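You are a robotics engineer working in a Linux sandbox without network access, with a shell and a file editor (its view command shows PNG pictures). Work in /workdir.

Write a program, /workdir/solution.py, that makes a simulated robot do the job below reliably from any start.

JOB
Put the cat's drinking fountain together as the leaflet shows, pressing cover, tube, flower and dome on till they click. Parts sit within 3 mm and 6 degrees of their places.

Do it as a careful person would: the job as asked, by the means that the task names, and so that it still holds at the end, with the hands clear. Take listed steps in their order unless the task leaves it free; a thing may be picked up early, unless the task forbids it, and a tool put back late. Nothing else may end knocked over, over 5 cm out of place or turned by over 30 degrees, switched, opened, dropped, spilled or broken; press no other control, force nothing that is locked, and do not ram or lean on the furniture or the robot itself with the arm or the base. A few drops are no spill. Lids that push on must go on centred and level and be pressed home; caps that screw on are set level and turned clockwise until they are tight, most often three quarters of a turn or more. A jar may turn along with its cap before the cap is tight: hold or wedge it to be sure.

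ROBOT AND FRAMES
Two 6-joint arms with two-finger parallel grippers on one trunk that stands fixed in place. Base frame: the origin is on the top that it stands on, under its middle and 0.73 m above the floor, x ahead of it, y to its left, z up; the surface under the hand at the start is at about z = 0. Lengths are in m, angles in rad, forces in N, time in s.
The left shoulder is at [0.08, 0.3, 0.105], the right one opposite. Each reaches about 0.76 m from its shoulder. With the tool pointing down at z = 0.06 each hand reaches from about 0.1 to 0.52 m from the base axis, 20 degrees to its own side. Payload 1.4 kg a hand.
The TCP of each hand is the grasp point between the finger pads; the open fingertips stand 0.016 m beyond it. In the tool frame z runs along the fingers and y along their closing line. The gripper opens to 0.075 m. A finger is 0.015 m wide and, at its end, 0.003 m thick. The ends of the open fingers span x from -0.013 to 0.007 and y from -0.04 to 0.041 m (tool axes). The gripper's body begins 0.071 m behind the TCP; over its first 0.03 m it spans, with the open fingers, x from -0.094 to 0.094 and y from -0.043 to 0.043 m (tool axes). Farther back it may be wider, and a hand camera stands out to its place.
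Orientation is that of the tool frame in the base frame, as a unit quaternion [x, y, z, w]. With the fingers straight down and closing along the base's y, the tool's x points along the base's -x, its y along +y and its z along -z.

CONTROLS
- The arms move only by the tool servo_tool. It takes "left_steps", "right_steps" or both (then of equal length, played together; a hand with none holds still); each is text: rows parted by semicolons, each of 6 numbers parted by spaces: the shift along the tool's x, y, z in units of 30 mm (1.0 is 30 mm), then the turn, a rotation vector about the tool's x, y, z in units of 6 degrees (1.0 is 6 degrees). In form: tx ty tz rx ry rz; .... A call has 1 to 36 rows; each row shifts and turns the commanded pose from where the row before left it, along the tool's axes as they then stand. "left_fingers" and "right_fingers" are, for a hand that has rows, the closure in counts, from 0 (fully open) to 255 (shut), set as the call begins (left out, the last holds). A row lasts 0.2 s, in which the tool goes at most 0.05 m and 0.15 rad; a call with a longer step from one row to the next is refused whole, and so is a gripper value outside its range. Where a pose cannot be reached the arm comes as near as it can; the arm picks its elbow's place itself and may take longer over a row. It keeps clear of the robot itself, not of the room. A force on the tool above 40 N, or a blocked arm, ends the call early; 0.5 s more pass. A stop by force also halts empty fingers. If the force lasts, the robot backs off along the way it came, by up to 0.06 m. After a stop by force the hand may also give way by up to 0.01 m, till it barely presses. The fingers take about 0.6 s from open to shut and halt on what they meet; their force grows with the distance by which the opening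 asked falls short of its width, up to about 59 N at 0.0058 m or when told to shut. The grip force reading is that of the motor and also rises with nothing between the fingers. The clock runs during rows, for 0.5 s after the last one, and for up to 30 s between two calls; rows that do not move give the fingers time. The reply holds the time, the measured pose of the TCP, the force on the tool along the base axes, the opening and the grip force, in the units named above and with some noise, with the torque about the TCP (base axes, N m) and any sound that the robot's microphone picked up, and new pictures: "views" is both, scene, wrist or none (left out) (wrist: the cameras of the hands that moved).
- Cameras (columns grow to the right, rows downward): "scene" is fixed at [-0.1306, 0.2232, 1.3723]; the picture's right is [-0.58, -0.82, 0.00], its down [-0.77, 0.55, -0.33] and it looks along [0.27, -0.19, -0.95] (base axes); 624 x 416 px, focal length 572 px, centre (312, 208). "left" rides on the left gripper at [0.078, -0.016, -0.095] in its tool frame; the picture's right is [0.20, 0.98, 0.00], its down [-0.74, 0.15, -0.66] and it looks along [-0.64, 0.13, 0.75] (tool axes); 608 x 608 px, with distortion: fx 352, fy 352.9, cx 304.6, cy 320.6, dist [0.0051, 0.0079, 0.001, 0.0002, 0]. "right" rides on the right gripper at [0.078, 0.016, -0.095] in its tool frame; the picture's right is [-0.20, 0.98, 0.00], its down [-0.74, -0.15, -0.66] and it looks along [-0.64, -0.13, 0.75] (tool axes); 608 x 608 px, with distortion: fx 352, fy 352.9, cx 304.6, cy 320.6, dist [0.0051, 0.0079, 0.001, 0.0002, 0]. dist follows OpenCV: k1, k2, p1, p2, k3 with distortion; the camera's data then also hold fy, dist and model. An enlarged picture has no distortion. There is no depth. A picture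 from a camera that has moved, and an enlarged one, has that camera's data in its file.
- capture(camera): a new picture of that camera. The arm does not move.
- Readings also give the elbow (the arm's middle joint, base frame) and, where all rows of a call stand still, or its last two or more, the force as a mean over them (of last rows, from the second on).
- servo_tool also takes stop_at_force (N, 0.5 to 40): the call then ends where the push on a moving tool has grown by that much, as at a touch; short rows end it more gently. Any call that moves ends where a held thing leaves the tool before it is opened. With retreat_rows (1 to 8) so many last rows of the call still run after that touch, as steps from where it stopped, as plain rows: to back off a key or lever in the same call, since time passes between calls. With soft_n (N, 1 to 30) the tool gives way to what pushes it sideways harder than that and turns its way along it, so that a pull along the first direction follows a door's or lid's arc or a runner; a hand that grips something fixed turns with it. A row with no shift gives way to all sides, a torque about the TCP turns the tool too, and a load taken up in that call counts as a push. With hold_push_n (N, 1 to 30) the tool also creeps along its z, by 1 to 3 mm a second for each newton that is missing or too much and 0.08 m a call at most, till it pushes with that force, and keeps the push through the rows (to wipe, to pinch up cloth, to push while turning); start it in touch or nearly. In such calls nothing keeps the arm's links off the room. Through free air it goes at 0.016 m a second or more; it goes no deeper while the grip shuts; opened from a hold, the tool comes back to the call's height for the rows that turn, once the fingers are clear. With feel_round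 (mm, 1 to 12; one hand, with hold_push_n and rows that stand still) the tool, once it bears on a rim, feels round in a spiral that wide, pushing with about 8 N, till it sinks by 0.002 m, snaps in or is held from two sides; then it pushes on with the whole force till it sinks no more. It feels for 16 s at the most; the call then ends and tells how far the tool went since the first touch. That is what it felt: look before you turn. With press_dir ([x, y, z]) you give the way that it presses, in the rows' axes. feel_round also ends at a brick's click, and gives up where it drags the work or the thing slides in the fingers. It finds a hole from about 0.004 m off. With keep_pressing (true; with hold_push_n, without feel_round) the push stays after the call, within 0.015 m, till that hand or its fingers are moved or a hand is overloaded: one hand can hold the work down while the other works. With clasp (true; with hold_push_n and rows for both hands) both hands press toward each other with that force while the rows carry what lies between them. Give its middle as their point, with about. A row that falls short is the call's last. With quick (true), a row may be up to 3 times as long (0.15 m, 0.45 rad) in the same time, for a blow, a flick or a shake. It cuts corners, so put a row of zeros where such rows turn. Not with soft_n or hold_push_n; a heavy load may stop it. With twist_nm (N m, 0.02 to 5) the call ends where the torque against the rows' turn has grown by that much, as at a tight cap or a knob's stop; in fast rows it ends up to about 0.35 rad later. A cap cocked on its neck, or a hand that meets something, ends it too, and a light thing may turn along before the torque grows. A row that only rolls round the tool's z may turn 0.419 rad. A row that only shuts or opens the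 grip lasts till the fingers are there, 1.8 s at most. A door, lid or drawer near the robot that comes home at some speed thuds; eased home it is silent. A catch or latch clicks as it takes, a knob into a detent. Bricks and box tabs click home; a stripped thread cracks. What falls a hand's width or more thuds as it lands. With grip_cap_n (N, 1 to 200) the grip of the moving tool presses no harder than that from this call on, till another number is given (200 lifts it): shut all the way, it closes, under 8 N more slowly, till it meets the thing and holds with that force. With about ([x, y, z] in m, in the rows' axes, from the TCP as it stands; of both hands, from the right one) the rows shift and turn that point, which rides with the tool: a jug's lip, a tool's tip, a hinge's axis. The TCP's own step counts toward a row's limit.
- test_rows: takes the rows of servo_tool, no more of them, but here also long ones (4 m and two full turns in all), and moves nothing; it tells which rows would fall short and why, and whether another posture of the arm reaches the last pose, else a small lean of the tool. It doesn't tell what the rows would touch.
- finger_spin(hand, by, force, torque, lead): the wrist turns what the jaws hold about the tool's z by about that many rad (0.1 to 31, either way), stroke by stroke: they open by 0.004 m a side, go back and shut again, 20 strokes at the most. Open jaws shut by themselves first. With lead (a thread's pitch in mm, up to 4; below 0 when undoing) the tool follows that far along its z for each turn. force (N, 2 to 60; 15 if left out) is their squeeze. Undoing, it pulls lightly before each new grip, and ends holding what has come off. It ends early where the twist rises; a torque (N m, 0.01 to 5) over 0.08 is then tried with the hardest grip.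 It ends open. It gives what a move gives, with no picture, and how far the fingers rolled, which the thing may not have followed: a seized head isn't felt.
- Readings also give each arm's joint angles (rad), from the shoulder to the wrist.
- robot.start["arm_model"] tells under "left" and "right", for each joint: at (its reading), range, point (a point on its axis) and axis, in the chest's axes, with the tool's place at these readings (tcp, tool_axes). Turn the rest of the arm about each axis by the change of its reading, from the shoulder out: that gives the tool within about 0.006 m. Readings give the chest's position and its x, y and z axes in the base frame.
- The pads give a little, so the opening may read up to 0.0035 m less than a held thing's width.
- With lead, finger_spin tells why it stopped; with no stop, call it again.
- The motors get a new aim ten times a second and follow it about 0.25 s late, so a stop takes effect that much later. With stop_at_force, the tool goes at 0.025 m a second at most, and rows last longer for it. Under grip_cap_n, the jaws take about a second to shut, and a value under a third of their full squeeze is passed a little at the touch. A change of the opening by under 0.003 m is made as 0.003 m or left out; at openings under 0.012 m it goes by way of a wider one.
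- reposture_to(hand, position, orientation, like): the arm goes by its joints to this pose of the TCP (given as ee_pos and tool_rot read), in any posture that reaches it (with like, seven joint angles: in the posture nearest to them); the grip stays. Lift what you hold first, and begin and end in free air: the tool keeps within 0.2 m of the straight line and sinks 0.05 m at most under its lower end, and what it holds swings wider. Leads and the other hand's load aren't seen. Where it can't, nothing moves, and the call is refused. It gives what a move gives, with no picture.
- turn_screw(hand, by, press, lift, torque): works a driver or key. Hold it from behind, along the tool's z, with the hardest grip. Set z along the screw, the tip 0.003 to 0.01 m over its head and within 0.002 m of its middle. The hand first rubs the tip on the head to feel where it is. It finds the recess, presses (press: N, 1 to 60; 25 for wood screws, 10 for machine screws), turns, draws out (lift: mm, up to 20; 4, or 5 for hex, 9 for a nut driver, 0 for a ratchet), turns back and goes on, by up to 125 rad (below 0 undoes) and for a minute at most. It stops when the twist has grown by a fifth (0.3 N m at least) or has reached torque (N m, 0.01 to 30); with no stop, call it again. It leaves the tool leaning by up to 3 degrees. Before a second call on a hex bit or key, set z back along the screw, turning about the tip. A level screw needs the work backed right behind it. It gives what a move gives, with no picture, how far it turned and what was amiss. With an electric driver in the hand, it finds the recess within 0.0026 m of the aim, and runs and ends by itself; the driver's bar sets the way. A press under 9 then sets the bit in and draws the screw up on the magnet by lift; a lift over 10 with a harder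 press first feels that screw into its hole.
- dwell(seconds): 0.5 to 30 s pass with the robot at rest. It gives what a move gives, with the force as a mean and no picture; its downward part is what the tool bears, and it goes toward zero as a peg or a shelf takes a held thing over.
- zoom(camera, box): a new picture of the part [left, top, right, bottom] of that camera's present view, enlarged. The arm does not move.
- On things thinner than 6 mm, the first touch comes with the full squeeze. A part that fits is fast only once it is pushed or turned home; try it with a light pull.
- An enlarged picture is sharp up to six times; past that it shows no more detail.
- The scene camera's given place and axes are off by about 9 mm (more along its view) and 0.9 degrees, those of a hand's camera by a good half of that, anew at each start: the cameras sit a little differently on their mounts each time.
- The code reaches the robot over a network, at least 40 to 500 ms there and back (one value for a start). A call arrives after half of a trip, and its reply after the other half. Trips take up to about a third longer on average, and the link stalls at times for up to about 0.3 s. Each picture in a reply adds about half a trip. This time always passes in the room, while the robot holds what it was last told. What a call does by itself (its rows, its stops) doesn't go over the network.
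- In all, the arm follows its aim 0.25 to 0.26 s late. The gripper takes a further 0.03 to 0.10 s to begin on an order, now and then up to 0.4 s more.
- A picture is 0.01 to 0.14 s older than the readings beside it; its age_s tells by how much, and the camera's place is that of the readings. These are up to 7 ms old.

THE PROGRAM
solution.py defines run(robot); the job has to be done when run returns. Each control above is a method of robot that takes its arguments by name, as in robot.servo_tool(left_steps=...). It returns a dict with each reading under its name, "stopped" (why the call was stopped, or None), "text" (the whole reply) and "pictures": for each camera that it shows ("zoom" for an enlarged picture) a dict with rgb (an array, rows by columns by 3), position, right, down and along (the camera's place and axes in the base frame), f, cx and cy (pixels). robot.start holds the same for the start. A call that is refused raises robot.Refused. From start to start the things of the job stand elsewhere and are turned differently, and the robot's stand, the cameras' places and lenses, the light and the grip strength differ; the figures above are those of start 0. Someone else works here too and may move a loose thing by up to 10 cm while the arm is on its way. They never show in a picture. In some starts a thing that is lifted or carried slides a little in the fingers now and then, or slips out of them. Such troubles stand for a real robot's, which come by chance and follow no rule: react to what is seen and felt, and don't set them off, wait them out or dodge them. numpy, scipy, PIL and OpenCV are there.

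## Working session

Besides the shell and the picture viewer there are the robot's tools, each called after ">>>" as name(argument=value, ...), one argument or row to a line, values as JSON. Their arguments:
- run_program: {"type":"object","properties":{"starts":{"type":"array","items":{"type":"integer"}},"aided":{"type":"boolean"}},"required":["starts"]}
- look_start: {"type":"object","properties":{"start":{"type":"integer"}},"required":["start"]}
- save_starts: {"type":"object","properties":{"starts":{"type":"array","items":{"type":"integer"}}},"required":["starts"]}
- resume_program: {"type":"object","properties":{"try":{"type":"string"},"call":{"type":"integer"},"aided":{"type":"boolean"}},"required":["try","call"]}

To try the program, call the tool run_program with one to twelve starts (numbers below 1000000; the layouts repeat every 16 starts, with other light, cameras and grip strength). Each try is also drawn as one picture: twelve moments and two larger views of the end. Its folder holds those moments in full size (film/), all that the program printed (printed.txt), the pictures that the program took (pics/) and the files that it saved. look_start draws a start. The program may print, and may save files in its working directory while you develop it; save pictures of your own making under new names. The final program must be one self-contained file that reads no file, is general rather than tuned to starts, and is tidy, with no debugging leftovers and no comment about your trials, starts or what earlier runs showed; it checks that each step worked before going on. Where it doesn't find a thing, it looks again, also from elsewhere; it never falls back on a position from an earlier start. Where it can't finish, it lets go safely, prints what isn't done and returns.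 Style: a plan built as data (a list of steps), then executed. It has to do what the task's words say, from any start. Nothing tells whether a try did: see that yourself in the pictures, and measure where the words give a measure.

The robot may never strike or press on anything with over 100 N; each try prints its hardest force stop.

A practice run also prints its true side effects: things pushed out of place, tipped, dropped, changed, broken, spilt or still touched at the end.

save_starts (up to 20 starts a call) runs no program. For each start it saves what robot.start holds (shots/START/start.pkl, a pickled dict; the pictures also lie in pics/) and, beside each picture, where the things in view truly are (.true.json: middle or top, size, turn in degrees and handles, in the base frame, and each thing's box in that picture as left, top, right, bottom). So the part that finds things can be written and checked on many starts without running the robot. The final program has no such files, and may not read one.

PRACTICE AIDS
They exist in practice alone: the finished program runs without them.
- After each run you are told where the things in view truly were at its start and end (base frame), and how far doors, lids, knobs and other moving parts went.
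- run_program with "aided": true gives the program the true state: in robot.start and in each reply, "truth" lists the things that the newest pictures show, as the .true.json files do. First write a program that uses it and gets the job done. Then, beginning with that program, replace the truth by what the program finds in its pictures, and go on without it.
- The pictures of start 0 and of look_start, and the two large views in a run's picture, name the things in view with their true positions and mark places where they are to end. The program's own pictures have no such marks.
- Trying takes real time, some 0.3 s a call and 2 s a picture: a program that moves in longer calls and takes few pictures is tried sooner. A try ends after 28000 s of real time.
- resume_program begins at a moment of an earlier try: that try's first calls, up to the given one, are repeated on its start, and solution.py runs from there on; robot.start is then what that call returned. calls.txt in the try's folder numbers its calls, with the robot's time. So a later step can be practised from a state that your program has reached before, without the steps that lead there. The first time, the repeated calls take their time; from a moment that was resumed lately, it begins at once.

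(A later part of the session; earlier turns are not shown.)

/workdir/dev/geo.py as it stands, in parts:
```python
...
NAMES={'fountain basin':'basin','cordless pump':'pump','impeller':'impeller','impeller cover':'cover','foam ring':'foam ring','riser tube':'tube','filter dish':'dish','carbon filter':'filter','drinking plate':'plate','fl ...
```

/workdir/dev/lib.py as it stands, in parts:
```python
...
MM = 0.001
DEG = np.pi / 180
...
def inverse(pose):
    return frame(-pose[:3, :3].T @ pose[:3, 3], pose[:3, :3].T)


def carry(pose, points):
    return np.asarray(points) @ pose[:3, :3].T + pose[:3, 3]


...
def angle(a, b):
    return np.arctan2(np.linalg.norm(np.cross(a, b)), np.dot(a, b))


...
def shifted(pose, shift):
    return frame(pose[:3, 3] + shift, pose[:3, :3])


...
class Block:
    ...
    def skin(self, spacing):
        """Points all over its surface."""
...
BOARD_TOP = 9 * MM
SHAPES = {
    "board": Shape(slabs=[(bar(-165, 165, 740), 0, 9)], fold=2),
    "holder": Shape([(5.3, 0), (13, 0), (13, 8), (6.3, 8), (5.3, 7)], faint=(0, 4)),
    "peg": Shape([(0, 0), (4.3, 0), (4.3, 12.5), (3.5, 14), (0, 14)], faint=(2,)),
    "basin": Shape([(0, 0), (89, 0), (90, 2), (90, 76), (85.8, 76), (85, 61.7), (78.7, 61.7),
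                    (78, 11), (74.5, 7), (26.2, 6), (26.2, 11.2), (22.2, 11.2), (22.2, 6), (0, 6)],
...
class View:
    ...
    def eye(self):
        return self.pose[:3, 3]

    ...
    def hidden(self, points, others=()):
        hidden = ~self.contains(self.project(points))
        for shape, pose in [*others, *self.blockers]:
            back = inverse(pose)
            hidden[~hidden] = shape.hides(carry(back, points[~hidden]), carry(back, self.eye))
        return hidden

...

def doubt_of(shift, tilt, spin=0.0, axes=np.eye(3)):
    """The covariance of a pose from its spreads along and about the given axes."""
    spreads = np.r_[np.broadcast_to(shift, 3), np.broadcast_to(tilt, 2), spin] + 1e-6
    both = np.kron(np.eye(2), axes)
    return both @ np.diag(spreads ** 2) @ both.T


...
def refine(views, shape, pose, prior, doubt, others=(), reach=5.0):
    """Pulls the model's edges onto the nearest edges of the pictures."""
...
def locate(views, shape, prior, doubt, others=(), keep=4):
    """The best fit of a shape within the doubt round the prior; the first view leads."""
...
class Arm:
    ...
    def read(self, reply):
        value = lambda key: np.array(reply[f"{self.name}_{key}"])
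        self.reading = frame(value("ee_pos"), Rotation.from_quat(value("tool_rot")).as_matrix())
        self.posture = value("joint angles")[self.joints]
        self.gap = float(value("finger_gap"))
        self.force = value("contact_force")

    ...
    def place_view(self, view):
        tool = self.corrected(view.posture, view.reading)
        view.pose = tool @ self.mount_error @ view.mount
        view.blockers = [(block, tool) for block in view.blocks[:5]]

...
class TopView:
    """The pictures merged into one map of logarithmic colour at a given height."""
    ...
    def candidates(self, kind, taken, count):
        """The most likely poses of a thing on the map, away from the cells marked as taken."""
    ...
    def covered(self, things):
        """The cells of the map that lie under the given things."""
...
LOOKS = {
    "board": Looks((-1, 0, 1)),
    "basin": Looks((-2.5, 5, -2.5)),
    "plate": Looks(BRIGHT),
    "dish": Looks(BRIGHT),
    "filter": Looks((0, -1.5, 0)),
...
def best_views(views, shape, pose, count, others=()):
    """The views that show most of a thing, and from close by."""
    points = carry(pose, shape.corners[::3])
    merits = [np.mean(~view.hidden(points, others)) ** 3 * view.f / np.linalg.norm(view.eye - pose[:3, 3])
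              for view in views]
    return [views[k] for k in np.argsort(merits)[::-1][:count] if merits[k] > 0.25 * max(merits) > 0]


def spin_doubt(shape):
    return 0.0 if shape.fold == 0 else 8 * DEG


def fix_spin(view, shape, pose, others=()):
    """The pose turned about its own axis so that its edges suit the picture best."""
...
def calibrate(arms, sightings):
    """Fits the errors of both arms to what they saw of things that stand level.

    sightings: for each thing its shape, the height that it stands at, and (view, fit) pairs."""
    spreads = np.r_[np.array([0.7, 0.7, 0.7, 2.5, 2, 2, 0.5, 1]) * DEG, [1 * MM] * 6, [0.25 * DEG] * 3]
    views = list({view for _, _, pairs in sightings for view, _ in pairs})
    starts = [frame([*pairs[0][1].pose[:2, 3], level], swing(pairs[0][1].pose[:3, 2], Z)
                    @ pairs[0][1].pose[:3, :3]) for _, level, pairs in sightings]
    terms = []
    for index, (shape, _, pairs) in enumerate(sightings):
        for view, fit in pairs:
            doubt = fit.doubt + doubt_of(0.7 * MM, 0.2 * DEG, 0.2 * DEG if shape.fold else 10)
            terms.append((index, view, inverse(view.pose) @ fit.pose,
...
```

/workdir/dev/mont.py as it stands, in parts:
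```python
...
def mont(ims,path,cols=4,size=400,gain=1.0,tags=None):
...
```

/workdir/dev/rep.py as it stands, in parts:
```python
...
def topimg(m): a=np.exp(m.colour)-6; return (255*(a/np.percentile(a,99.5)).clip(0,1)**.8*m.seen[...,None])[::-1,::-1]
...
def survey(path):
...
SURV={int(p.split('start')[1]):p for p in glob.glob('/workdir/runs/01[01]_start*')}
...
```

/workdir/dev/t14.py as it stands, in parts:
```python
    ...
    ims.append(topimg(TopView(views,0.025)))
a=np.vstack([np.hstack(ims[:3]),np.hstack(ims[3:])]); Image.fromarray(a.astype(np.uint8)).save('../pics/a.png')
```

```bash
cd /workdir; python - <<'E'
s=open('src/25_fit.py').read()
s=s.replace('''def doubt_of(shift, tilt, spin=0.0, axes=np.eye(3)):
    """The covariance of a pose from its spreads along and about the given axes."""
    spreads = np.r_[np.broadcast_to(shift, 3), np.broadcast_to(tilt, 2), spin] + 1e-6
    both = np.kron(np.eye(2), axes)
    return both @ np.diag(spreads ** 2) @ both.T
''','''def doubt_of(shift, tilt, spin=0.0, axes=np.eye(3), pivot=(0, 0, 0)):
    """The covariance of a pose: it may shift along the room's axes, and tilt and spin about
    its own, round a point of its own."""
    spreads = np.r_[np.broadcast_to(shift, 3), np.broadcast_to(tilt, 2), spin] + 1e-6
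    effect = np.eye(6)
    effect[:3, 3:], effect[3:, 3:] = np.cross(axes @ pivot, axes.T).T, axes
    return effect @ np.diag(spreads ** 2) @ effect.T
''')
open('src/25_fit.py','w').write(s)
s=open('src/40_find.py').read()
s=s.replace("np.array([0.7, 0.7, 0.7, 2.5, 2, 2, 0.5, 1]) * DEG, [1 * MM] * 6, [0.25 * DEG] * 3]","np.array([0.5, 0.8, 1.4, 3.5, 1.7, 2, 0.3, 1.1]) * DEG,\n                    [1.2 * MM] * 3, [1.2 * MM] * 3, [0.2 * DEG] * 3]")
open('src/40_find.py','w').write(s)
E
cat > src/45_room.py <<'E'


# ---------------------------------------------------------------- what stands where

@dataclass(eq=False)
class Thing:
    kind: str
    pose: np.ndarray = None         # None while it is not known, or the thing is in a hand
    fitted: bool = False            # whether it has been built into the fountain

    @property
    def shape(self):
        return SHAPES[self.kind]

    @property
    def middle(self):
        return carry(self.pose, Z * self.shape.height / 2)


class Room:
    """All that is known of the things round the robot."""

    def __init__(self):
        self.things = {kind: Thing(kind) for kind in LOOKS}
        self.things["second filter"] = Thing("filter")

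    def __getitem__(self, name):
        return self.things[name]

    def standing(self, *without):
        return [thing for thing in self.things.values()
                if thing.pose is not None and thing.kind != "board" and thing not in without]

    def solids(self, *without):
        return [(thing.shape, thing.pose) for thing in self.standing(*without)]

    def floor(self, points):
        """The height of the table, the board or the basin's bottom under each point."""
        board, basin = self["board"].pose, self["basin"].pose
        if board is None:
            return np.full(len(points), BOARD_TOP)
        on_board = np.all(np.abs(carry(inverse(board), points)[:, :2]) < SHAPES["board"].corners.max(0)[:2], 1)
        return BOARD_TOP * on_board

    def confirm(self, thing, guess, views):
        """Fits a thing near a guessed pose on the floor; None if no picture shows the place."""
        shape, others = thing.shape, self.solids(thing)
        pivot = Z * shape.height * (0.8 if guess[2, 2] > 0.5 else 0.5)
        ground = self.floor(carry(shifted(guess, np.zeros(3)), shape.skin[::20] * 1.15))
        trials = [(level, 1 * DEG if abs(guess[2, 2]) > 0.9 else 7 * DEG) for level in np.unique(ground)]
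        if len(trials) > 1:
            trials.append((BOARD_TOP / 2, min(14 * DEG, BOARD_TOP / shape.radius)))
        if thing.kind == "board":
            trials = [(0, 0.3 * DEG)]
        fits = []
        for level, tilt in trials:
            pose = shifted(guess, Z * level)
            chosen = best_views(views, shape, pose, 3, others)
            if not chosen:
                return None
            doubt = doubt_of([7 * MM, 7 * MM, 3 * MM], tilt, spin_doubt(shape), pose[:3, :3], pivot)
            fit = locate(chosen[:1], shape, pose, doubt, others)
            if thing.kind != "board" and shape.fold > 1:
                pose = fix_spin(chosen[0], shape, fit.pose, others)
                fit = refine(chosen[:1], shape, pose, pose, doubt, others)
            supports = [fit.support]
            for view in chosen[1:]:
                fit = locate([view], shape, fit.pose, fit.doubt + doubt_of(2.5 * MM, 0.5 * DEG, spin_doubt(shape) / 16, fit.pose[:3, :3]), others, keep=2)
                supports.append(fit.support)
            fit.support = np.average(supports, weights=[3, 2, 1][:len(supports)]) - tilt / 5
            fits.append(fit)
        return max(fits, key=lambda fit: fit.support)

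    def find(self, thing, top, views):
        """Looks for a thing on the map; tells whether it was found."""
        thing.pose, best = None, None
        for guess in top.candidates(thing.kind, top.covered(self.solids() if thing.kind != "board" else []), 5):
            fit = self.confirm(thing, guess, views)
            TRACE.append((thing.kind, guess, fit))
            if fit and (best is None or fit.support > best.support):
                best = fit
            if best and best.support > 0.68:
                break
        if best and best.support > 0.4:
            thing.pose = best.pose
        return thing.pose is not None

    def sightings(self, thing, views, doubt):
        """A level thing's shape, its height, and its fit in each view that shows enough of it."""
        shape, others, pairs = thing.shape, self.solids(thing), []
        for view in views:
            seen = np.mean(~view.hidden(carry(thing.pose, shape.fixed_edges[::8, :3] * MM), others))
            if seen > (0.12 if thing.kind == "board" else 0.6):
                fit = locate([view], shape, thing.pose, doubt, others, keep=2)
                pairs += [(view, fit)] * (fit.support > 0.5)
        return shape, self.floor(thing.pose[None, :3, 3])[0] * (thing.kind != "board"), pairs


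TRACE = []
E
cat src/*.py > dev/lib.py; cd dev; cat > t18.py <<'E'
from rep import *
import lib,sys
def understand(arms,views,verbose=False):
    room=Room(); b=room['basin']; room.find(b,TopView(views,.085),views)
    calibrate(arms,[room.sightings(b,views,doubt_of([.014,.014,.008],3*DEG))])
    for v in views: v.arm.place_view(v)
    room.find(b,TopView(views,.085),views); top=TopView(views,.01); room.find(room['board'],top,views); top=TopView(views,.025)
    for k in ('plate','dish','filter','second filter'): room.find(room[k],top,views)
    S=[room.sightings(t,views,doubt_of(.004,.8*DEG,spin_doubt(t.shape)/8)) for t in [room['board']]+room.standing() if t.pose[2,2]>np.cos(2*DEG)]
    calibrate(arms,[x for x in S if len(x[2])>1])
    for v in views: v.arm.place_view(v)
    room.find(b,TopView(views,.085),views); top=TopView(views,.025); lib.TRACE.clear()
    for k,t in sorted(room.things.items(),key=lambda kt:list(LOOKS).index(kt[1].kind)):
        if k!='basin': room.find(t,top,views)
    return room,top
def report(room,tr):
    for k,t in room.things.items():
        ts=[x for x in tr if NAMES.get(x['name'])==t.kind]; c=' '.join('%.2f'%f.support for kk,g,f in lib.TRACE if kk==t.kind and f)
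        if t.pose is None: print('  ',k,'MISSING',c,[x['centre'] for x in ts]); continue
        if not ts: print('  ',k,t.middle*1000,c); continue
        x=min(ts,key=lambda x:np.linalg.norm(x['centre']-t.middle)); e=(t.middle-x['centre'])*1000; dt=angle(t.pose[:3,2],Z)/DEG-x['tilt']
        if t.kind=='board': e[2]+=7.5
        print('  ',k,e.round(1),'tilt',x['tilt'],round(dt,1),c,'<<<<<<' if np.abs(e).max()>5 or abs(dt)>8 else '')
if __name__=='__main__':
  ims=[]
  for s in [int(a) for a in sys.argv[1:]] or sorted(SURV):
    arms,views,tr=survey(SURV[s]); t=time.time(); room,top=understand(list(arms.values()),views); print(s,time.time()-t); report(room,tr); ims.append(topimg(top))
  mont(ims,'../pics/a.png',cols=3,size=500)
E
python t18.py
```

```text
Traceback (most recent call last):
  File "/workdir/dev/t18.py", line 27, in <module>
    arms,views,tr=survey(SURV[s]); t=time.time(); room,top=understand(list(arms.values()),views); print(s,time.time()-t); report(room,tr); ims.append(topimg(top))
                                                           ~~~~~~~~~~^^^^^^^^^^^^^^^^^^^^^^^^^^^
  File "/workdir/dev/t18.py", line 5, in understand
    calibrate(arms,[room.sightings(b,views,doubt_of([.014,.014,.008],3*DEG))])
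                    ~~~~~~~~~~~~~~^^^^^^^^^^^^^^^^^^^^^^^^^^^^^^^^^^^^^^^^^^
  File "/workdir/dev/lib.py", line 1007, in sightings
    seen = np.mean(~view.hidden(carry(thing.pose, shape.fixed_edges[::8, :3] * MM), others))
                                ~~~~~^^^^^^^^^^^^^^^^^^^^^^^^^^^^^^^^^^^^^^^^^^^^^
  File "/workdir/dev/lib.py", line 42, in carry
    return np.asarray(points) @ pose[:3, :3].T + pose[:3, 3]
                                ~~~~^^^^^^^^
TypeError: 'NoneType' object is not subscriptable
```

```bash
cd /workdir; wc -l src/* dev/*.py; cat build.sh
```

```text
    78 src/00_head.py
   149 src/10_shape.py
    47 src/15_parts.py
   129 src/20_view.py
    88 src/25_fit.py
   258 src/30_arm.py
   166 src/40_find.py
    99 src/45_room.py
    15 dev/base.py
    38 dev/cal.py
    32 dev/exp.py
    49 dev/geo.py
    29 dev/kin.py
  1014 dev/lib.py
    10 dev/mont.py
    12 dev/rec.py
    37 dev/rep.py
    20 dev/t1.py
    37 dev/t10.py
    38 dev/t11.py
    24 dev/t11b.py
     8 dev/t12.py
     9 dev/t13.py
    21 dev/t14.py
    31 dev/t15.py
    14 dev/t16.py
    13 dev/t17.py
    28 dev/t18.py
    13 dev/t2.py
    13 dev/t3.py
    55 dev/t4.py
    13 dev/t5.py
    16 dev/t6.py
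     8 dev/t7.py
    17 dev/t8.py
    36 dev/t9.py
    21 dev/x1.py
    12 dev/x2.py
  2697 total
#!/bin/bash
# build.sh [extra files...] : concatenates src into dev/lib.py and solution.py
cd /workdir; cat src/*.py > dev/lib.py; cat src/*.py "$@" > solution.py
```

```bash
cd /workdir; cat src/00_head.py src/10_shape.py src/15_parts.py
```

```text
"""Puts the cat's drinking fountain together, part by part, as its leaflet shows.

The parts are found and measured in the hand cameras' pictures by fitting edge models
to them. Each part is picked up, measured again in the fingers, lined up over its seat,
set or pressed down and then checked. Lengths are in metres unless marked as mm.
"""
from dataclasses import dataclass
from functools import cached_property, lru_cache

import cv2
import numpy as np
from scipy.optimize import least_squares
from scipy.spatial import ConvexHull, cKDTree
from scipy.spatial.transform import Rotation

MM = 0.001
DEG = np.pi / 180
X, Y, Z = np.eye(3)


# ---------------------------------------------------------------- poses

def turn(vector):
    return cv2.Rodrigues(np.asarray(vector, float))[0]


def turn_vector(rotation):
    return Rotation.from_matrix(rotation).as_rotvec()


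def frame(position=(0, 0, 0), rotation=np.eye(3)):
    pose = np.eye(4)
    pose[:3, :3], pose[:3, 3] = rotation, position
    return pose


def inverse(pose):
    return frame(-pose[:3, :3].T @ pose[:3, 3], pose[:3, :3].T)


def carry(pose, points):
    return np.asarray(points) @ pose[:3, :3].T + pose[:3, 3]


def unit(vector):
    return vector / (np.linalg.norm(vector, axis=-1, keepdims=True) + 1e-12)


def angle(a, b):
    return np.arctan2(np.linalg.norm(np.cross(a, b)), np.dot(a, b))


def swing(a, b):
    """The shortest rotation that takes direction a to direction b."""
    return turn(unit(np.cross(a, b)) * angle(a, b))


def nudged(pose, step):
    """The pose shifted by step[:3] and turned in place by step[3:], in the outer axes."""
    return frame(pose[:3, 3] + step[:3], turn(step[3:]) @ pose[:3, :3])


def shifted(pose, shift):
    return frame(pose[:3, 3] + shift, pose[:3, :3])


def between(a, b):
    """The step that nudges pose a to pose b."""
    return np.r_[b[:3, 3] - a[:3, 3], turn_vector(b[:3, :3] @ a[:3, :3].T)]


def blend(a, b, share):
    return nudged(a, between(a, b) * share)


def polar(radius, angles):
    return np.stack([radius * np.cos(angles), radius * np.sin(angles)], -1)


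# ---------------------------------------------------------------- shapes of things

def along(line, spacing):
    """Evenly spaced points of a chain of straight pieces, each followed by its tangent."""
    pieces = np.diff(line, axis=0)
    ends = np.r_[0, np.cumsum(np.linalg.norm(pieces, axis=1))]
    count = max(2, int(ends[-1] / spacing))
    at = (np.arange(count) + 0.5) / count * ends[-1]
    piece = np.searchsorted(ends, at) - 1
    tangents = unit(pieces)[piece]
    return np.c_[line[piece] + tangents * (at - ends[piece])[:, None], tangents]


def around(radius, z, spacing):
    """Evenly spaced points of a level circle, each followed by its tangent."""
    a = np.linspace(0, 2 * np.pi, max(24, int(2 * np.pi * radius / spacing)), endpoint=False)
    return np.c_[polar(radius, a), 0 * a + z, polar(1, a + np.pi / 2), 0 * a]


class Raster:
    """A filled polygon (mm), a little shrunk, for quick inside tests."""
    CELL = 0.2

    def __init__(self, polygon):
        self.low = polygon.min(0) - 1
        size = ((polygon.max(0) + 1 - self.low) / self.CELL).astype(int) + 1
        cells = np.zeros(size[::-1], np.uint8)
        cv2.fillPoly(cells, [np.round((polygon - self.low) / self.CELL).astype(np.int32)], 1)
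        self.cells = cv2.erode(cells, np.ones((5, 5), np.uint8)).astype(bool)

    def holds(self, a, b):
        column = np.clip((a - self.low[0]) / self.CELL + 0.5, 0, self.cells.shape[1] - 1)
        row = np.clip((b - self.low[1]) / self.CELL + 0.5, 0, self.cells.shape[0] - 1)
        return self.cells[row.astype(int), column.astype(int)]


class Shape:
    """A rigid thing, given in mm, with its origin under its middle and z up.

    profile: closed outline (radius, z) of the turned body; faint: the indices of its corners
    that show no edge; slabs: upright prisms (polygon, bottom, top); marks: further lines;
    fold: how often the shape repeats in a full turn (0: it is round).
    """

    def __init__(self, profile=(), faint=(), slabs=(), marks=(), fold=0):
        self.fold = fold
        self.profile = np.array(profile, float).reshape(-1, 2)
        self.rings = [p for i, p in enumerate(self.profile) if p[0] > 0 and i not in faint]
        self.body = None
        if len(self.profile):
            self.body = Raster(np.where(self.profile == 0, [-1, 0], self.profile))
        self.slabs = [(Raster(np.array(p, float)), low, top) for p, low, top in slabs]
        self.lines = [np.array(mark, float) for mark in marks]
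        for polygon, low, top in slabs:
            loop = np.vstack([polygon, polygon[:1]])
            self.lines += [np.c_[loop, np.full(len(loop), z)] for z in (low, top)]
            sides = unit(np.diff(loop, axis=0))
            sharp = np.sum(sides * np.roll(sides, 1, 0), 1) < 0.5
            self.lines += [np.array([[*p, low], [*p, top]]) for p in loop[:-1][sharp]]
        corners = [around(r, z, 100)[:, :3] for r, z in self.profile] + self.lines
        self.corners = np.vstack(corners) * MM
        self.radius = np.linalg.norm(self.corners[:, :2], axis=1).max()
        self.height = self.corners[:, 2].max()
        self.spacing = np.clip(self.radius / MM / 22, 0.7, 6)
        self.fixed_edges = np.vstack([along(line, self.spacing) for line in self.lines]
                                     + [around(r, z, self.spacing) for r, z in self.rings])
        self.skin = self._skin(min(3.0, 2 * self.spacing)) * MM

    def _skin(self, spacing):
        """Points all over its surface."""
        points = [self.fixed_edges[:, :3]]
        if self.body:
            outline = along(np.vstack([self.profile, self.profile[:1]]), spacing)
            points += [around(r, z, spacing)[:, :3] for r, z in outline[:, :2]]
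        for raster, low, top in self.slabs:
            cells = np.argwhere(raster.cells[::15, ::15])[:, ::-1] * 15 * raster.CELL + raster.low
            points += [np.c_[cells, np.full(len(cells), z)] for z in (low, top)]
        return np.vstack(points)

    def edges(self, eye):
        """Points and tangents of all edges and of the outlines as seen from eye."""
        eye = eye / MM
        edges = [self.fixed_edges]
        for (r0, z0), (r1, z1) in zip(self.profile, np.roll(self.profile, -1, 0)):
            if z1 - z0 < 1.4 or r0 == 0:
                continue
            cosine = (r0 + (r1 - r0) / (z1 - z0) * (eye[2] - z0)) / (np.hypot(*eye[:2]) + 1e-9)
            if abs(cosine) < 1:
                for a in np.arctan2(eye[1], eye[0]) + np.arccos(cosine) * np.array([-1, 1]):
                    side = np.array([[*polar(r0, a), z0], [*polar(r1, a), z1]])
                    edges.append(along(side, self.spacing))
        edges = np.vstack(edges)
        return edges[:, :3] * MM, edges[:, 3:]

    def holds(self, points):
        x, y, z = np.moveaxis(points / MM, -1, 0)
        inside = self.body.holds(np.hypot(x, y), z) if self.body else np.zeros(x.shape, bool)
        for raster, low, top in self.slabs:
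            level = (z > low + 0.2) & (z < top - 0.2)
            inside[level] |= raster.holds(x[level], y[level])
        return inside

    def hides(self, points, eye):
        """Which of the points lie behind this shape as seen from eye (all in its own frame)."""
        rays = eye - points
        with np.errstate(divide="ignore", invalid="ignore"):
            a = (self.corners.min(0) - points) / rays
            b = (self.corners.max(0) - points) / rays
        first = np.clip(np.nanmax(np.minimum(a, b), 1), 0, 1)
        last = np.clip(np.nanmin(np.maximum(a, b), 1), 0, 1)
        near = last > first
        shares = first[near, None] + (last - first)[near, None] * np.linspace(0, 1, 64)
        hidden = np.zeros(len(points), bool)
        hidden[near] = self.holds(points[near, None] + shares[..., None] * rays[near, None]).any(1)
        return hidden



class Block:
    """A convex body, given by its corners in mm."""

    def __init__(self, corners):
        self.hull = ConvexHull(np.array(corners) * MM)
        self.faces = np.unique(self.hull.equations.round(6), axis=0)

    def distance(self, points):
        return (points @ self.faces[:, :3].T + self.faces[:, 3]).max(-1)

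    def skin(self, spacing):
        """Points all over its surface."""
        points = []
        for corners in self.hull.points[self.hull.simplices]:
            n = int(np.ptp(corners, axis=0).max() / spacing) + 1
            shares = np.array([(i, j, n - i - j) for i in range(n + 1) for j in range(n + 1 - i)])
            points.append(shares @ corners / n)
        points = np.vstack([self.hull.points, *points])
        return points[np.unique(np.round(points / spacing), axis=0, return_index=True)[1]]

    def hides(self, points, eye):
        outside = points @ self.faces[:, :3].T + self.faces[:, 3]
        change = (eye - points) @ self.faces[:, :3].T
        shares = -outside / np.where(np.abs(change) < 1e-12, 1e-12, change)
        first = np.where(change < 0, shares, 0).max(1, initial=0)
        return first < np.where(change >= 0, shares, 1).min(1, initial=1)


def box(xs, ys, zs):
    return Block([(x, y, z) for x in xs for y in ys for z in zs])

def spun(polygon, count, first=0.0):
    """Copies of a flat polygon, turned evenly about the origin."""
    return [np.array(polygon) @ turn(Z * (first + 2 * np.pi * k / count))[:2, :2].T
            for k in range(count)]


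def bar(start, end, width):
    return [(start, -width / 2), (end, -width / 2), (end, width / 2), (start, width / 2)]


def arc(radius, least_x, count):
    return polar(radius, np.linspace(-1, 1, count) * np.arccos(least_x / radius))


PETAL = [(11, -4.5), (22, -10.5), (31, -9.5), (37, -4), (37, 4), (31, 9.5), (22, 10.5), (11, 4.5)]
FILTER_OFFSET = 37.0        # from the fountain's axis to the middle of a filter
HALF_RING = np.vstack([arc(70.5, 3.8, 25), arc(21.2, 3.8, 13)[::-1]]) - [FILTER_OFFSET, 0]

BOARD_TOP = 9 * MM

SHAPES = {
    "board": Shape(slabs=[(bar(-165, 165, 740), 0, 9)], fold=2),
    "holder": Shape([(5.3, 0), (13, 0), (13, 8), (6.3, 8), (5.3, 7)], faint=(0, 4)),
    "peg": Shape([(0, 0), (4.3, 0), (4.3, 12.5), (3.5, 14), (0, 14)], faint=(2,)),
    "basin": Shape([(0, 0), (89, 0), (90, 2), (90, 76), (85.8, 76), (85, 61.7), (78.7, 61.7),
                    (78, 11), (74.5, 7), (26.2, 6), (26.2, 11.2), (22.2, 11.2), (22.2, 6), (0, 6)],
                   faint=(2, 7, 8)),
    "pump": Shape([(0, 0), (21, 1.4), (21, 26), (12.5, 26), (12.5, 29), (10.2, 29), (10.2, 26),
                   (6.6, 26), (5.55, 25), (5.55, 11), (0, 11)], faint=(7, 9)),
    "impeller": Shape([(0, 0), (5.15, 0), (5.15, 13.7), (9, 13.7), (9, 15.2), (3, 15.2), (3, 24.3),
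                       (0, 24.3)], faint=(2, 5),
                      slabs=[(vane, 15.2, 24.3) for vane in spun(bar(3, 8.85, 1.2), 6)], fold=6),
    "cover": Shape([(0, 0), (16.5, 0), (16.5, 13), (15.5, 14), (5, 14), (5, 22.5), (4, 24),
                    (2.9, 24), (0, 24)], faint=(5,)),
    "foam ring": Shape([(23, 0), (29, 0), (29, 19), (21.6, 19), (21.6, 1.4)], faint=(0,)),
    "tube": Shape([(5, 0), (8, 0), (8, 58), (5, 58)]),
    "dish": Shape([(9.4, 0), (74, 0), (74, 12), (83.5, 12), (83.5, 14), (73, 14), (72, 3.5),
                   (19, 3.5), (19, 25), (9.4, 25)],
                  slabs=[(wall, 3.5, 12) for wall in spun(bar(19, 72, 3), 2, 90 * DEG)], fold=2),
    "filter": Shape(slabs=[(HALF_RING, 0, 6), (bar(6, 10, 23.5), 6, 20)], fold=1),
    "plate": Shape([(9.25, 7), (90, 7), (90, 10), (17, 10), (17, 24), (9.25, 24)]),
    "flower": Shape([(5, 0), (12, 0), (12, 26), (5, 26)],
                    slabs=[(petal, 9.3, 11.3) for petal in spun(PETAL, 6)], fold=6),
    "dome": Shape([(0, 0), (16, 0), (16, 9), (15.4, 10.8), (12.8, 13.6), (7, 17), (0, 18)],
                  faint=(2, 4, 5)),
}
```

```bash
cd /workdir; cat src/20_view.py src/25_fit.py
```

```text
# ---------------------------------------------------------------- pictures and model fitting

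class View:
    """One picture with its camera's pose, and the edges that it shows."""
    BINS = 8

    def __init__(self, picture, pose):
        self.pose = pose
        self.rgb = np.asarray(picture["rgb"], np.uint8)
        self.f = float(picture["f"])
        self.centre = np.array([picture["cx"], picture["cy"]]) - 0.5
        self.size = np.array(self.rgb.shape[1::-1])
        if "dist" in picture:
            lens, ideal = np.eye(3), np.diag([self.f, self.f, 1.0])
            lens[0, 0], lens[1, 1] = self.f, picture.get("fy", self.f)
            lens[:2, 2] = ideal[:2, 2] = self.centre
            maps = cv2.initUndistortRectifyMap(lens, np.asarray(picture["dist"], float), None,
                                               ideal, tuple(map(int, self.size)), cv2.CV_32FC1)
            self.rgb = cv2.remap(self.rgb, *maps, cv2.INTER_CUBIC, borderMode=cv2.BORDER_REPLICATE)
        self.blockers = []
        self._find_edges(0.8 if "dist" in picture else 1.2)

    def _find_edges(self, blur):
        image = cv2.GaussianBlur(self.rgb.astype(np.float32), (0, 0), blur)
        grey = image.mean(2)
        layers = np.dstack([grey, 0.5 * (image[..., 0] - image[..., 2])])
        gx, gy = (cv2.Scharr(layers, cv2.CV_32F, *d, scale=1 / 32) for d in ((1, 0), (0, 1)))
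        xx, yy, xy = (gx * gx).sum(2), (gy * gy).sum(2), (gx * gy).sum(2)
        strength = np.sqrt(xx + yy)
        heading = 0.5 * np.arctan2(2 * xy, xx - yy)
        relative = strength / np.sqrt(cv2.GaussianBlur(grey, (0, 0), 3) + 10)
        level = 100 * relative / (np.percentile(relative[grey < 250], 30) + 0.002)
        level = np.minimum(level, 30000)
        found = cv2.Canny((level * np.cos(heading)).astype(np.int16),
                          (level * np.sin(heading)).astype(np.int16), 330, 600, L2gradient=True)
        found[:3], found[-3:], found[:, :3], found[:, -3:] = 0, 0, 0, 0
        rows, columns = np.nonzero(found)
        self.headings = heading[rows, columns]
        normals = polar(1, self.headings)
        pixels = np.c_[columns, rows].astype(np.float32)
        before, low, middle, high, after = (sample(strength, pixels + k * normals)
                                            for k in (-2.7 * blur, -1, 0, 1, 2.7 * blur))
        peak = np.clip(0.5 * (high - low) / np.maximum(2 * middle - low - high, 1e-6), -0.7, 0.7)
        crisp = np.minimum(before, after) < 0.42 * middle
        self.edge_points = (pixels + peak[:, None] * normals)[crisp]
        self.headings = self.headings[crisp]
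        self.edge_tree = cKDTree(np.c_[self.edge_points, polar(3, 2 * self.headings)])

    @cached_property
    def gaps(self):
        """For each direction, every pixel's distance to the next edge that runs that way."""
        gaps = np.empty((self.BINS, *self.size[::-1]), np.float32)
        for k in range(self.BINS):
            alike = np.cos(2 * (self.headings - k * np.pi / self.BINS)) > np.cos(48 * DEG)
            empty = np.ones(self.size[::-1], np.uint8)
            columns, rows = np.round(self.edge_points[alike]).astype(int).T
            empty[rows, columns] = 0
            gaps[k] = cv2.distanceTransform(empty, cv2.DIST_L2, 3)
        return gaps

    @cached_property
    def free(self):
        """For each pixel: 0 where the hand hides the room, rising to 1 well inside the rest."""
        columns, rows = (np.arange(0, size, 8) + 3.5 for size in self.size)
        pixels = np.stack(np.meshgrid(columns, rows), -1).reshape(-1, 2)
        seen = ~self.hidden(self.eye + 0.3 * self.rays(pixels)).reshape(len(rows), len(columns))
        inside = cv2.distanceTransform(seen.astype(np.uint8), cv2.DIST_L2, 3)
        return cv2.resize(np.clip(inside / 4 - 0.3, 0, 1), tuple(map(int, self.size))) ** 3

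    @property
    def eye(self):
        return self.pose[:3, 3]

    def project(self, points):
        local = (points - self.eye) @ self.pose[:3, :3]
        return self.centre + self.f * local[..., :2] / np.maximum(local[..., 2:], 0.01)

    def rays(self, pixels):
        flat = (np.asarray(pixels) - self.centre) / self.f
        return np.concatenate([flat, np.ones_like(flat[..., :1])], -1) @ self.pose[:3, :3].T

    def on_level(self, pixels, z):
        rays = self.rays(pixels)
        return self.eye + rays * ((z - self.eye[2]) / np.minimum(rays[..., 2:], -1e-3))

    def contains(self, pixels, margin=4):
        return np.all((pixels > margin) & (pixels < self.size - 1 - margin), -1)

    def hidden(self, points, others=()):
        hidden = ~self.contains(self.project(points))
        for shape, pose in [*others, *self.blockers]:
            back = inverse(pose)
            hidden[~hidden] = shape.hides(carry(back, points[~hidden]), carry(back, self.eye))
        return hidden

    def visible_edges(self, shape, pose, others=()):
        """The edge points and tangents of a shape, in its own frame, that are in plain view."""
        points, tangents = shape.edges(carry(inverse(pose), self.eye))
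        seen = ~self.hidden(carry(pose, points), [(shape, pose), *others])
        return points[seen], tangents[seen]

    def edge_normals(self, points, tangents):
        along = self.project(points + tangents * 1e-4) - self.project(points)
        return unit(along[..., ::-1] * [-1, 1])

    def match(self, points, tangents):
        """For edge points in the room: the offset (px) to the nearest like edge in the picture,
        the distance to it, and how the offset changes as the point moves."""
        pixels, normals = self.project(points), self.edge_normals(points, tangents)
        headings = np.arctan2(normals[:, 1], normals[:, 0])
        _, nearest = self.edge_tree.query(np.c_[pixels, polar(3, 2 * headings)])
        apart = self.edge_points[nearest] - pixels
        offsets = np.sum(apart * normals, 1)
        aside = np.abs(apart[:, 0] * normals[:, 1] - apart[:, 1] * normals[:, 0])
        distance = np.hypot(offsets, np.maximum(aside - 1.5, 0))
        distance[np.cos(2 * (self.headings[nearest] - headings)) < 0.6] += 50
        depth = (points - self.eye) @ self.pose[:3, 2]
        slope = np.c_[self.f * normals, -np.sum((pixels - self.centre) * normals, 1)]
        return offsets, distance, slope / depth[:, None] @ self.pose[:3, :3].T


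def sample(image, pixels):
    """Interpolated values of an image at the given (column, row) places."""
    count = len(pixels)
    padded = np.resize(np.asarray(pixels, np.float32), (count // 1000 + 1, 1000, 2))
    values = cv2.remap(image, padded, None, cv2.INTER_LINEAR, borderMode=cv2.BORDER_REPLICATE)
    return values.reshape(-1, *image.shape[2:])[:count]


@dataclass
class Fit:
    pose: np.ndarray
    support: float          # the share of the expected edges that the pictures show
    count: int              # how many edge points were expected in view
    doubt: np.ndarray       # covariance of the pose


def doubt_of(shift, tilt, spin=0.0, axes=np.eye(3), pivot=(0, 0, 0)):
    """The covariance of a pose: it may shift along the room's axes, and tilt and spin about
    its own, round a point of its own."""
    spreads = np.r_[np.broadcast_to(shift, 3), np.broadcast_to(tilt, 2), spin] + 1e-6
    effect = np.eye(6)
    effect[:3, 3:], effect[3:, 3:] = np.cross(axes @ pivot, axes.T).T, axes
    return effect @ np.diag(spreads ** 2) @ effect.T


def edge_terms(view, points, tangents, pose):
    """Offsets and distances of model edges from the picture's, and their slopes by the pose."""
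    placed = carry(pose, points)
    offsets, distance, slope = view.match(placed, tangents @ pose[:3, :3].T)
    return offsets, distance, np.c_[slope, np.cross(placed - pose[:3, 3], slope)]


def refine(views, shape, pose, prior, doubt, others=(), reach=5.0):
    """Pulls the model's edges onto the nearest edges of the pictures."""
    belief = np.linalg.inv(doubt)
    knowledge = belief
    for k, width in enumerate(np.r_[np.geomspace(reach, 1.5, 7), 1.5, 1.5]):
        if k % 4 == 0:
            edges = [view.visible_edges(shape, pose, others) for view in views]
            if sum(len(points) for points, _ in edges) < 12:
                return Fit(pose, 0.0, 0, doubt)
        terms = [edge_terms(view, *seen, pose) for view, seen in zip(views, edges) if len(seen[0])]
        offsets, distance, slope = map(np.concatenate, zip(*terms))
        weights = np.maximum(1 - (distance / width) ** 2, 0) ** 2
        weights *= min(1, 60 / (weights.sum() + 1)) / (0.3 * width) ** 2
        knowledge = belief + slope.T @ (slope * weights[:, None])
        step = np.linalg.solve(knowledge, slope.T @ (weights * offsets) + belief @ between(pose, prior))
        pose = nudged(pose, step)
    support = np.mean(np.exp(-0.5 * distance ** 2))
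    return Fit(pose, float(support), len(distance), np.linalg.inv(knowledge))


def search(view, shape, prior, doubt, others=(), keep=4, draws=1200):
    """Likely poses within the doubt round the prior, found by a swarm of trial poses."""
    random = np.random.default_rng(0)
    points, tangents = view.visible_edges(shape, prior, others)
    if len(points) < 12:
        return []
    chosen = random.permutation(len(points))[:130]
    points, tangents = points[chosen], tangents[chosen]
    slope = edge_terms(view, points, tangents, prior)[2]
    sensitivity, belief = slope.T @ slope / len(points), np.linalg.inv(doubt)
    normals = view.edge_normals(carry(prior, points), tangents @ prior[:3, :3].T)
    bins = np.round(np.arctan2(normals[:, 1], normals[:, 0]) / np.pi * View.BINS).astype(int)
    arms = points @ prior[:3, :3].T
    steps = random.standard_normal((draws, 6)) @ np.linalg.cholesky(doubt).T
    widest = np.clip(np.sqrt(np.trace(sensitivity @ doubt)) / 3, 2.5, 14)
    for width in np.geomspace(widest, 1.8, 5):
        turns = Rotation.from_rotvec(steps[:, 3:]).as_matrix()
        pixels = view.project(arms @ turns.transpose(0, 2, 1) + (prior[:3, 3] + steps[:, :3])[:, None])
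        columns, rows = np.moveaxis(np.clip(pixels + 0.5, 0, view.size - 1).astype(int), -1, 0)
        scores = np.mean(np.exp(-0.5 * (view.gaps[bins % View.BINS, rows, columns] / width) ** 2), 1)
        scores -= 0.004 * np.sum(steps @ belief * steps, 1)
        best = steps[np.argsort(-scores)[:draws // 12]]
        jitter = np.linalg.cholesky(np.linalg.inv(sensitivity / (0.4 * width) ** 2 + 4 * belief))
        steps = np.repeat(best, 12, 0)
        steps = np.vstack([best, steps + random.standard_normal(steps.shape) @ jitter.T])
    found = []
    for step in best:
        if all((step - other) @ sensitivity @ (step - other) > 2.5 ** 2 for other in found):
            found.append(step)
    return [nudged(prior, step) for step in found[:keep]]


def locate(views, shape, prior, doubt, others=(), keep=4):
    """The best fit of a shape within the doubt round the prior; the first view leads."""
    starts = search(views[0], shape, prior, doubt, others, keep) or [prior]
    fits = [refine(views, shape, start, prior, doubt, others) for start in starts]
    belief = np.linalg.inv(doubt)

    def merit(fit):
        step = between(prior, fit.pose)
        return fit.support - 0.004 * step @ belief @ step
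    return max(fits, key=merit)
```

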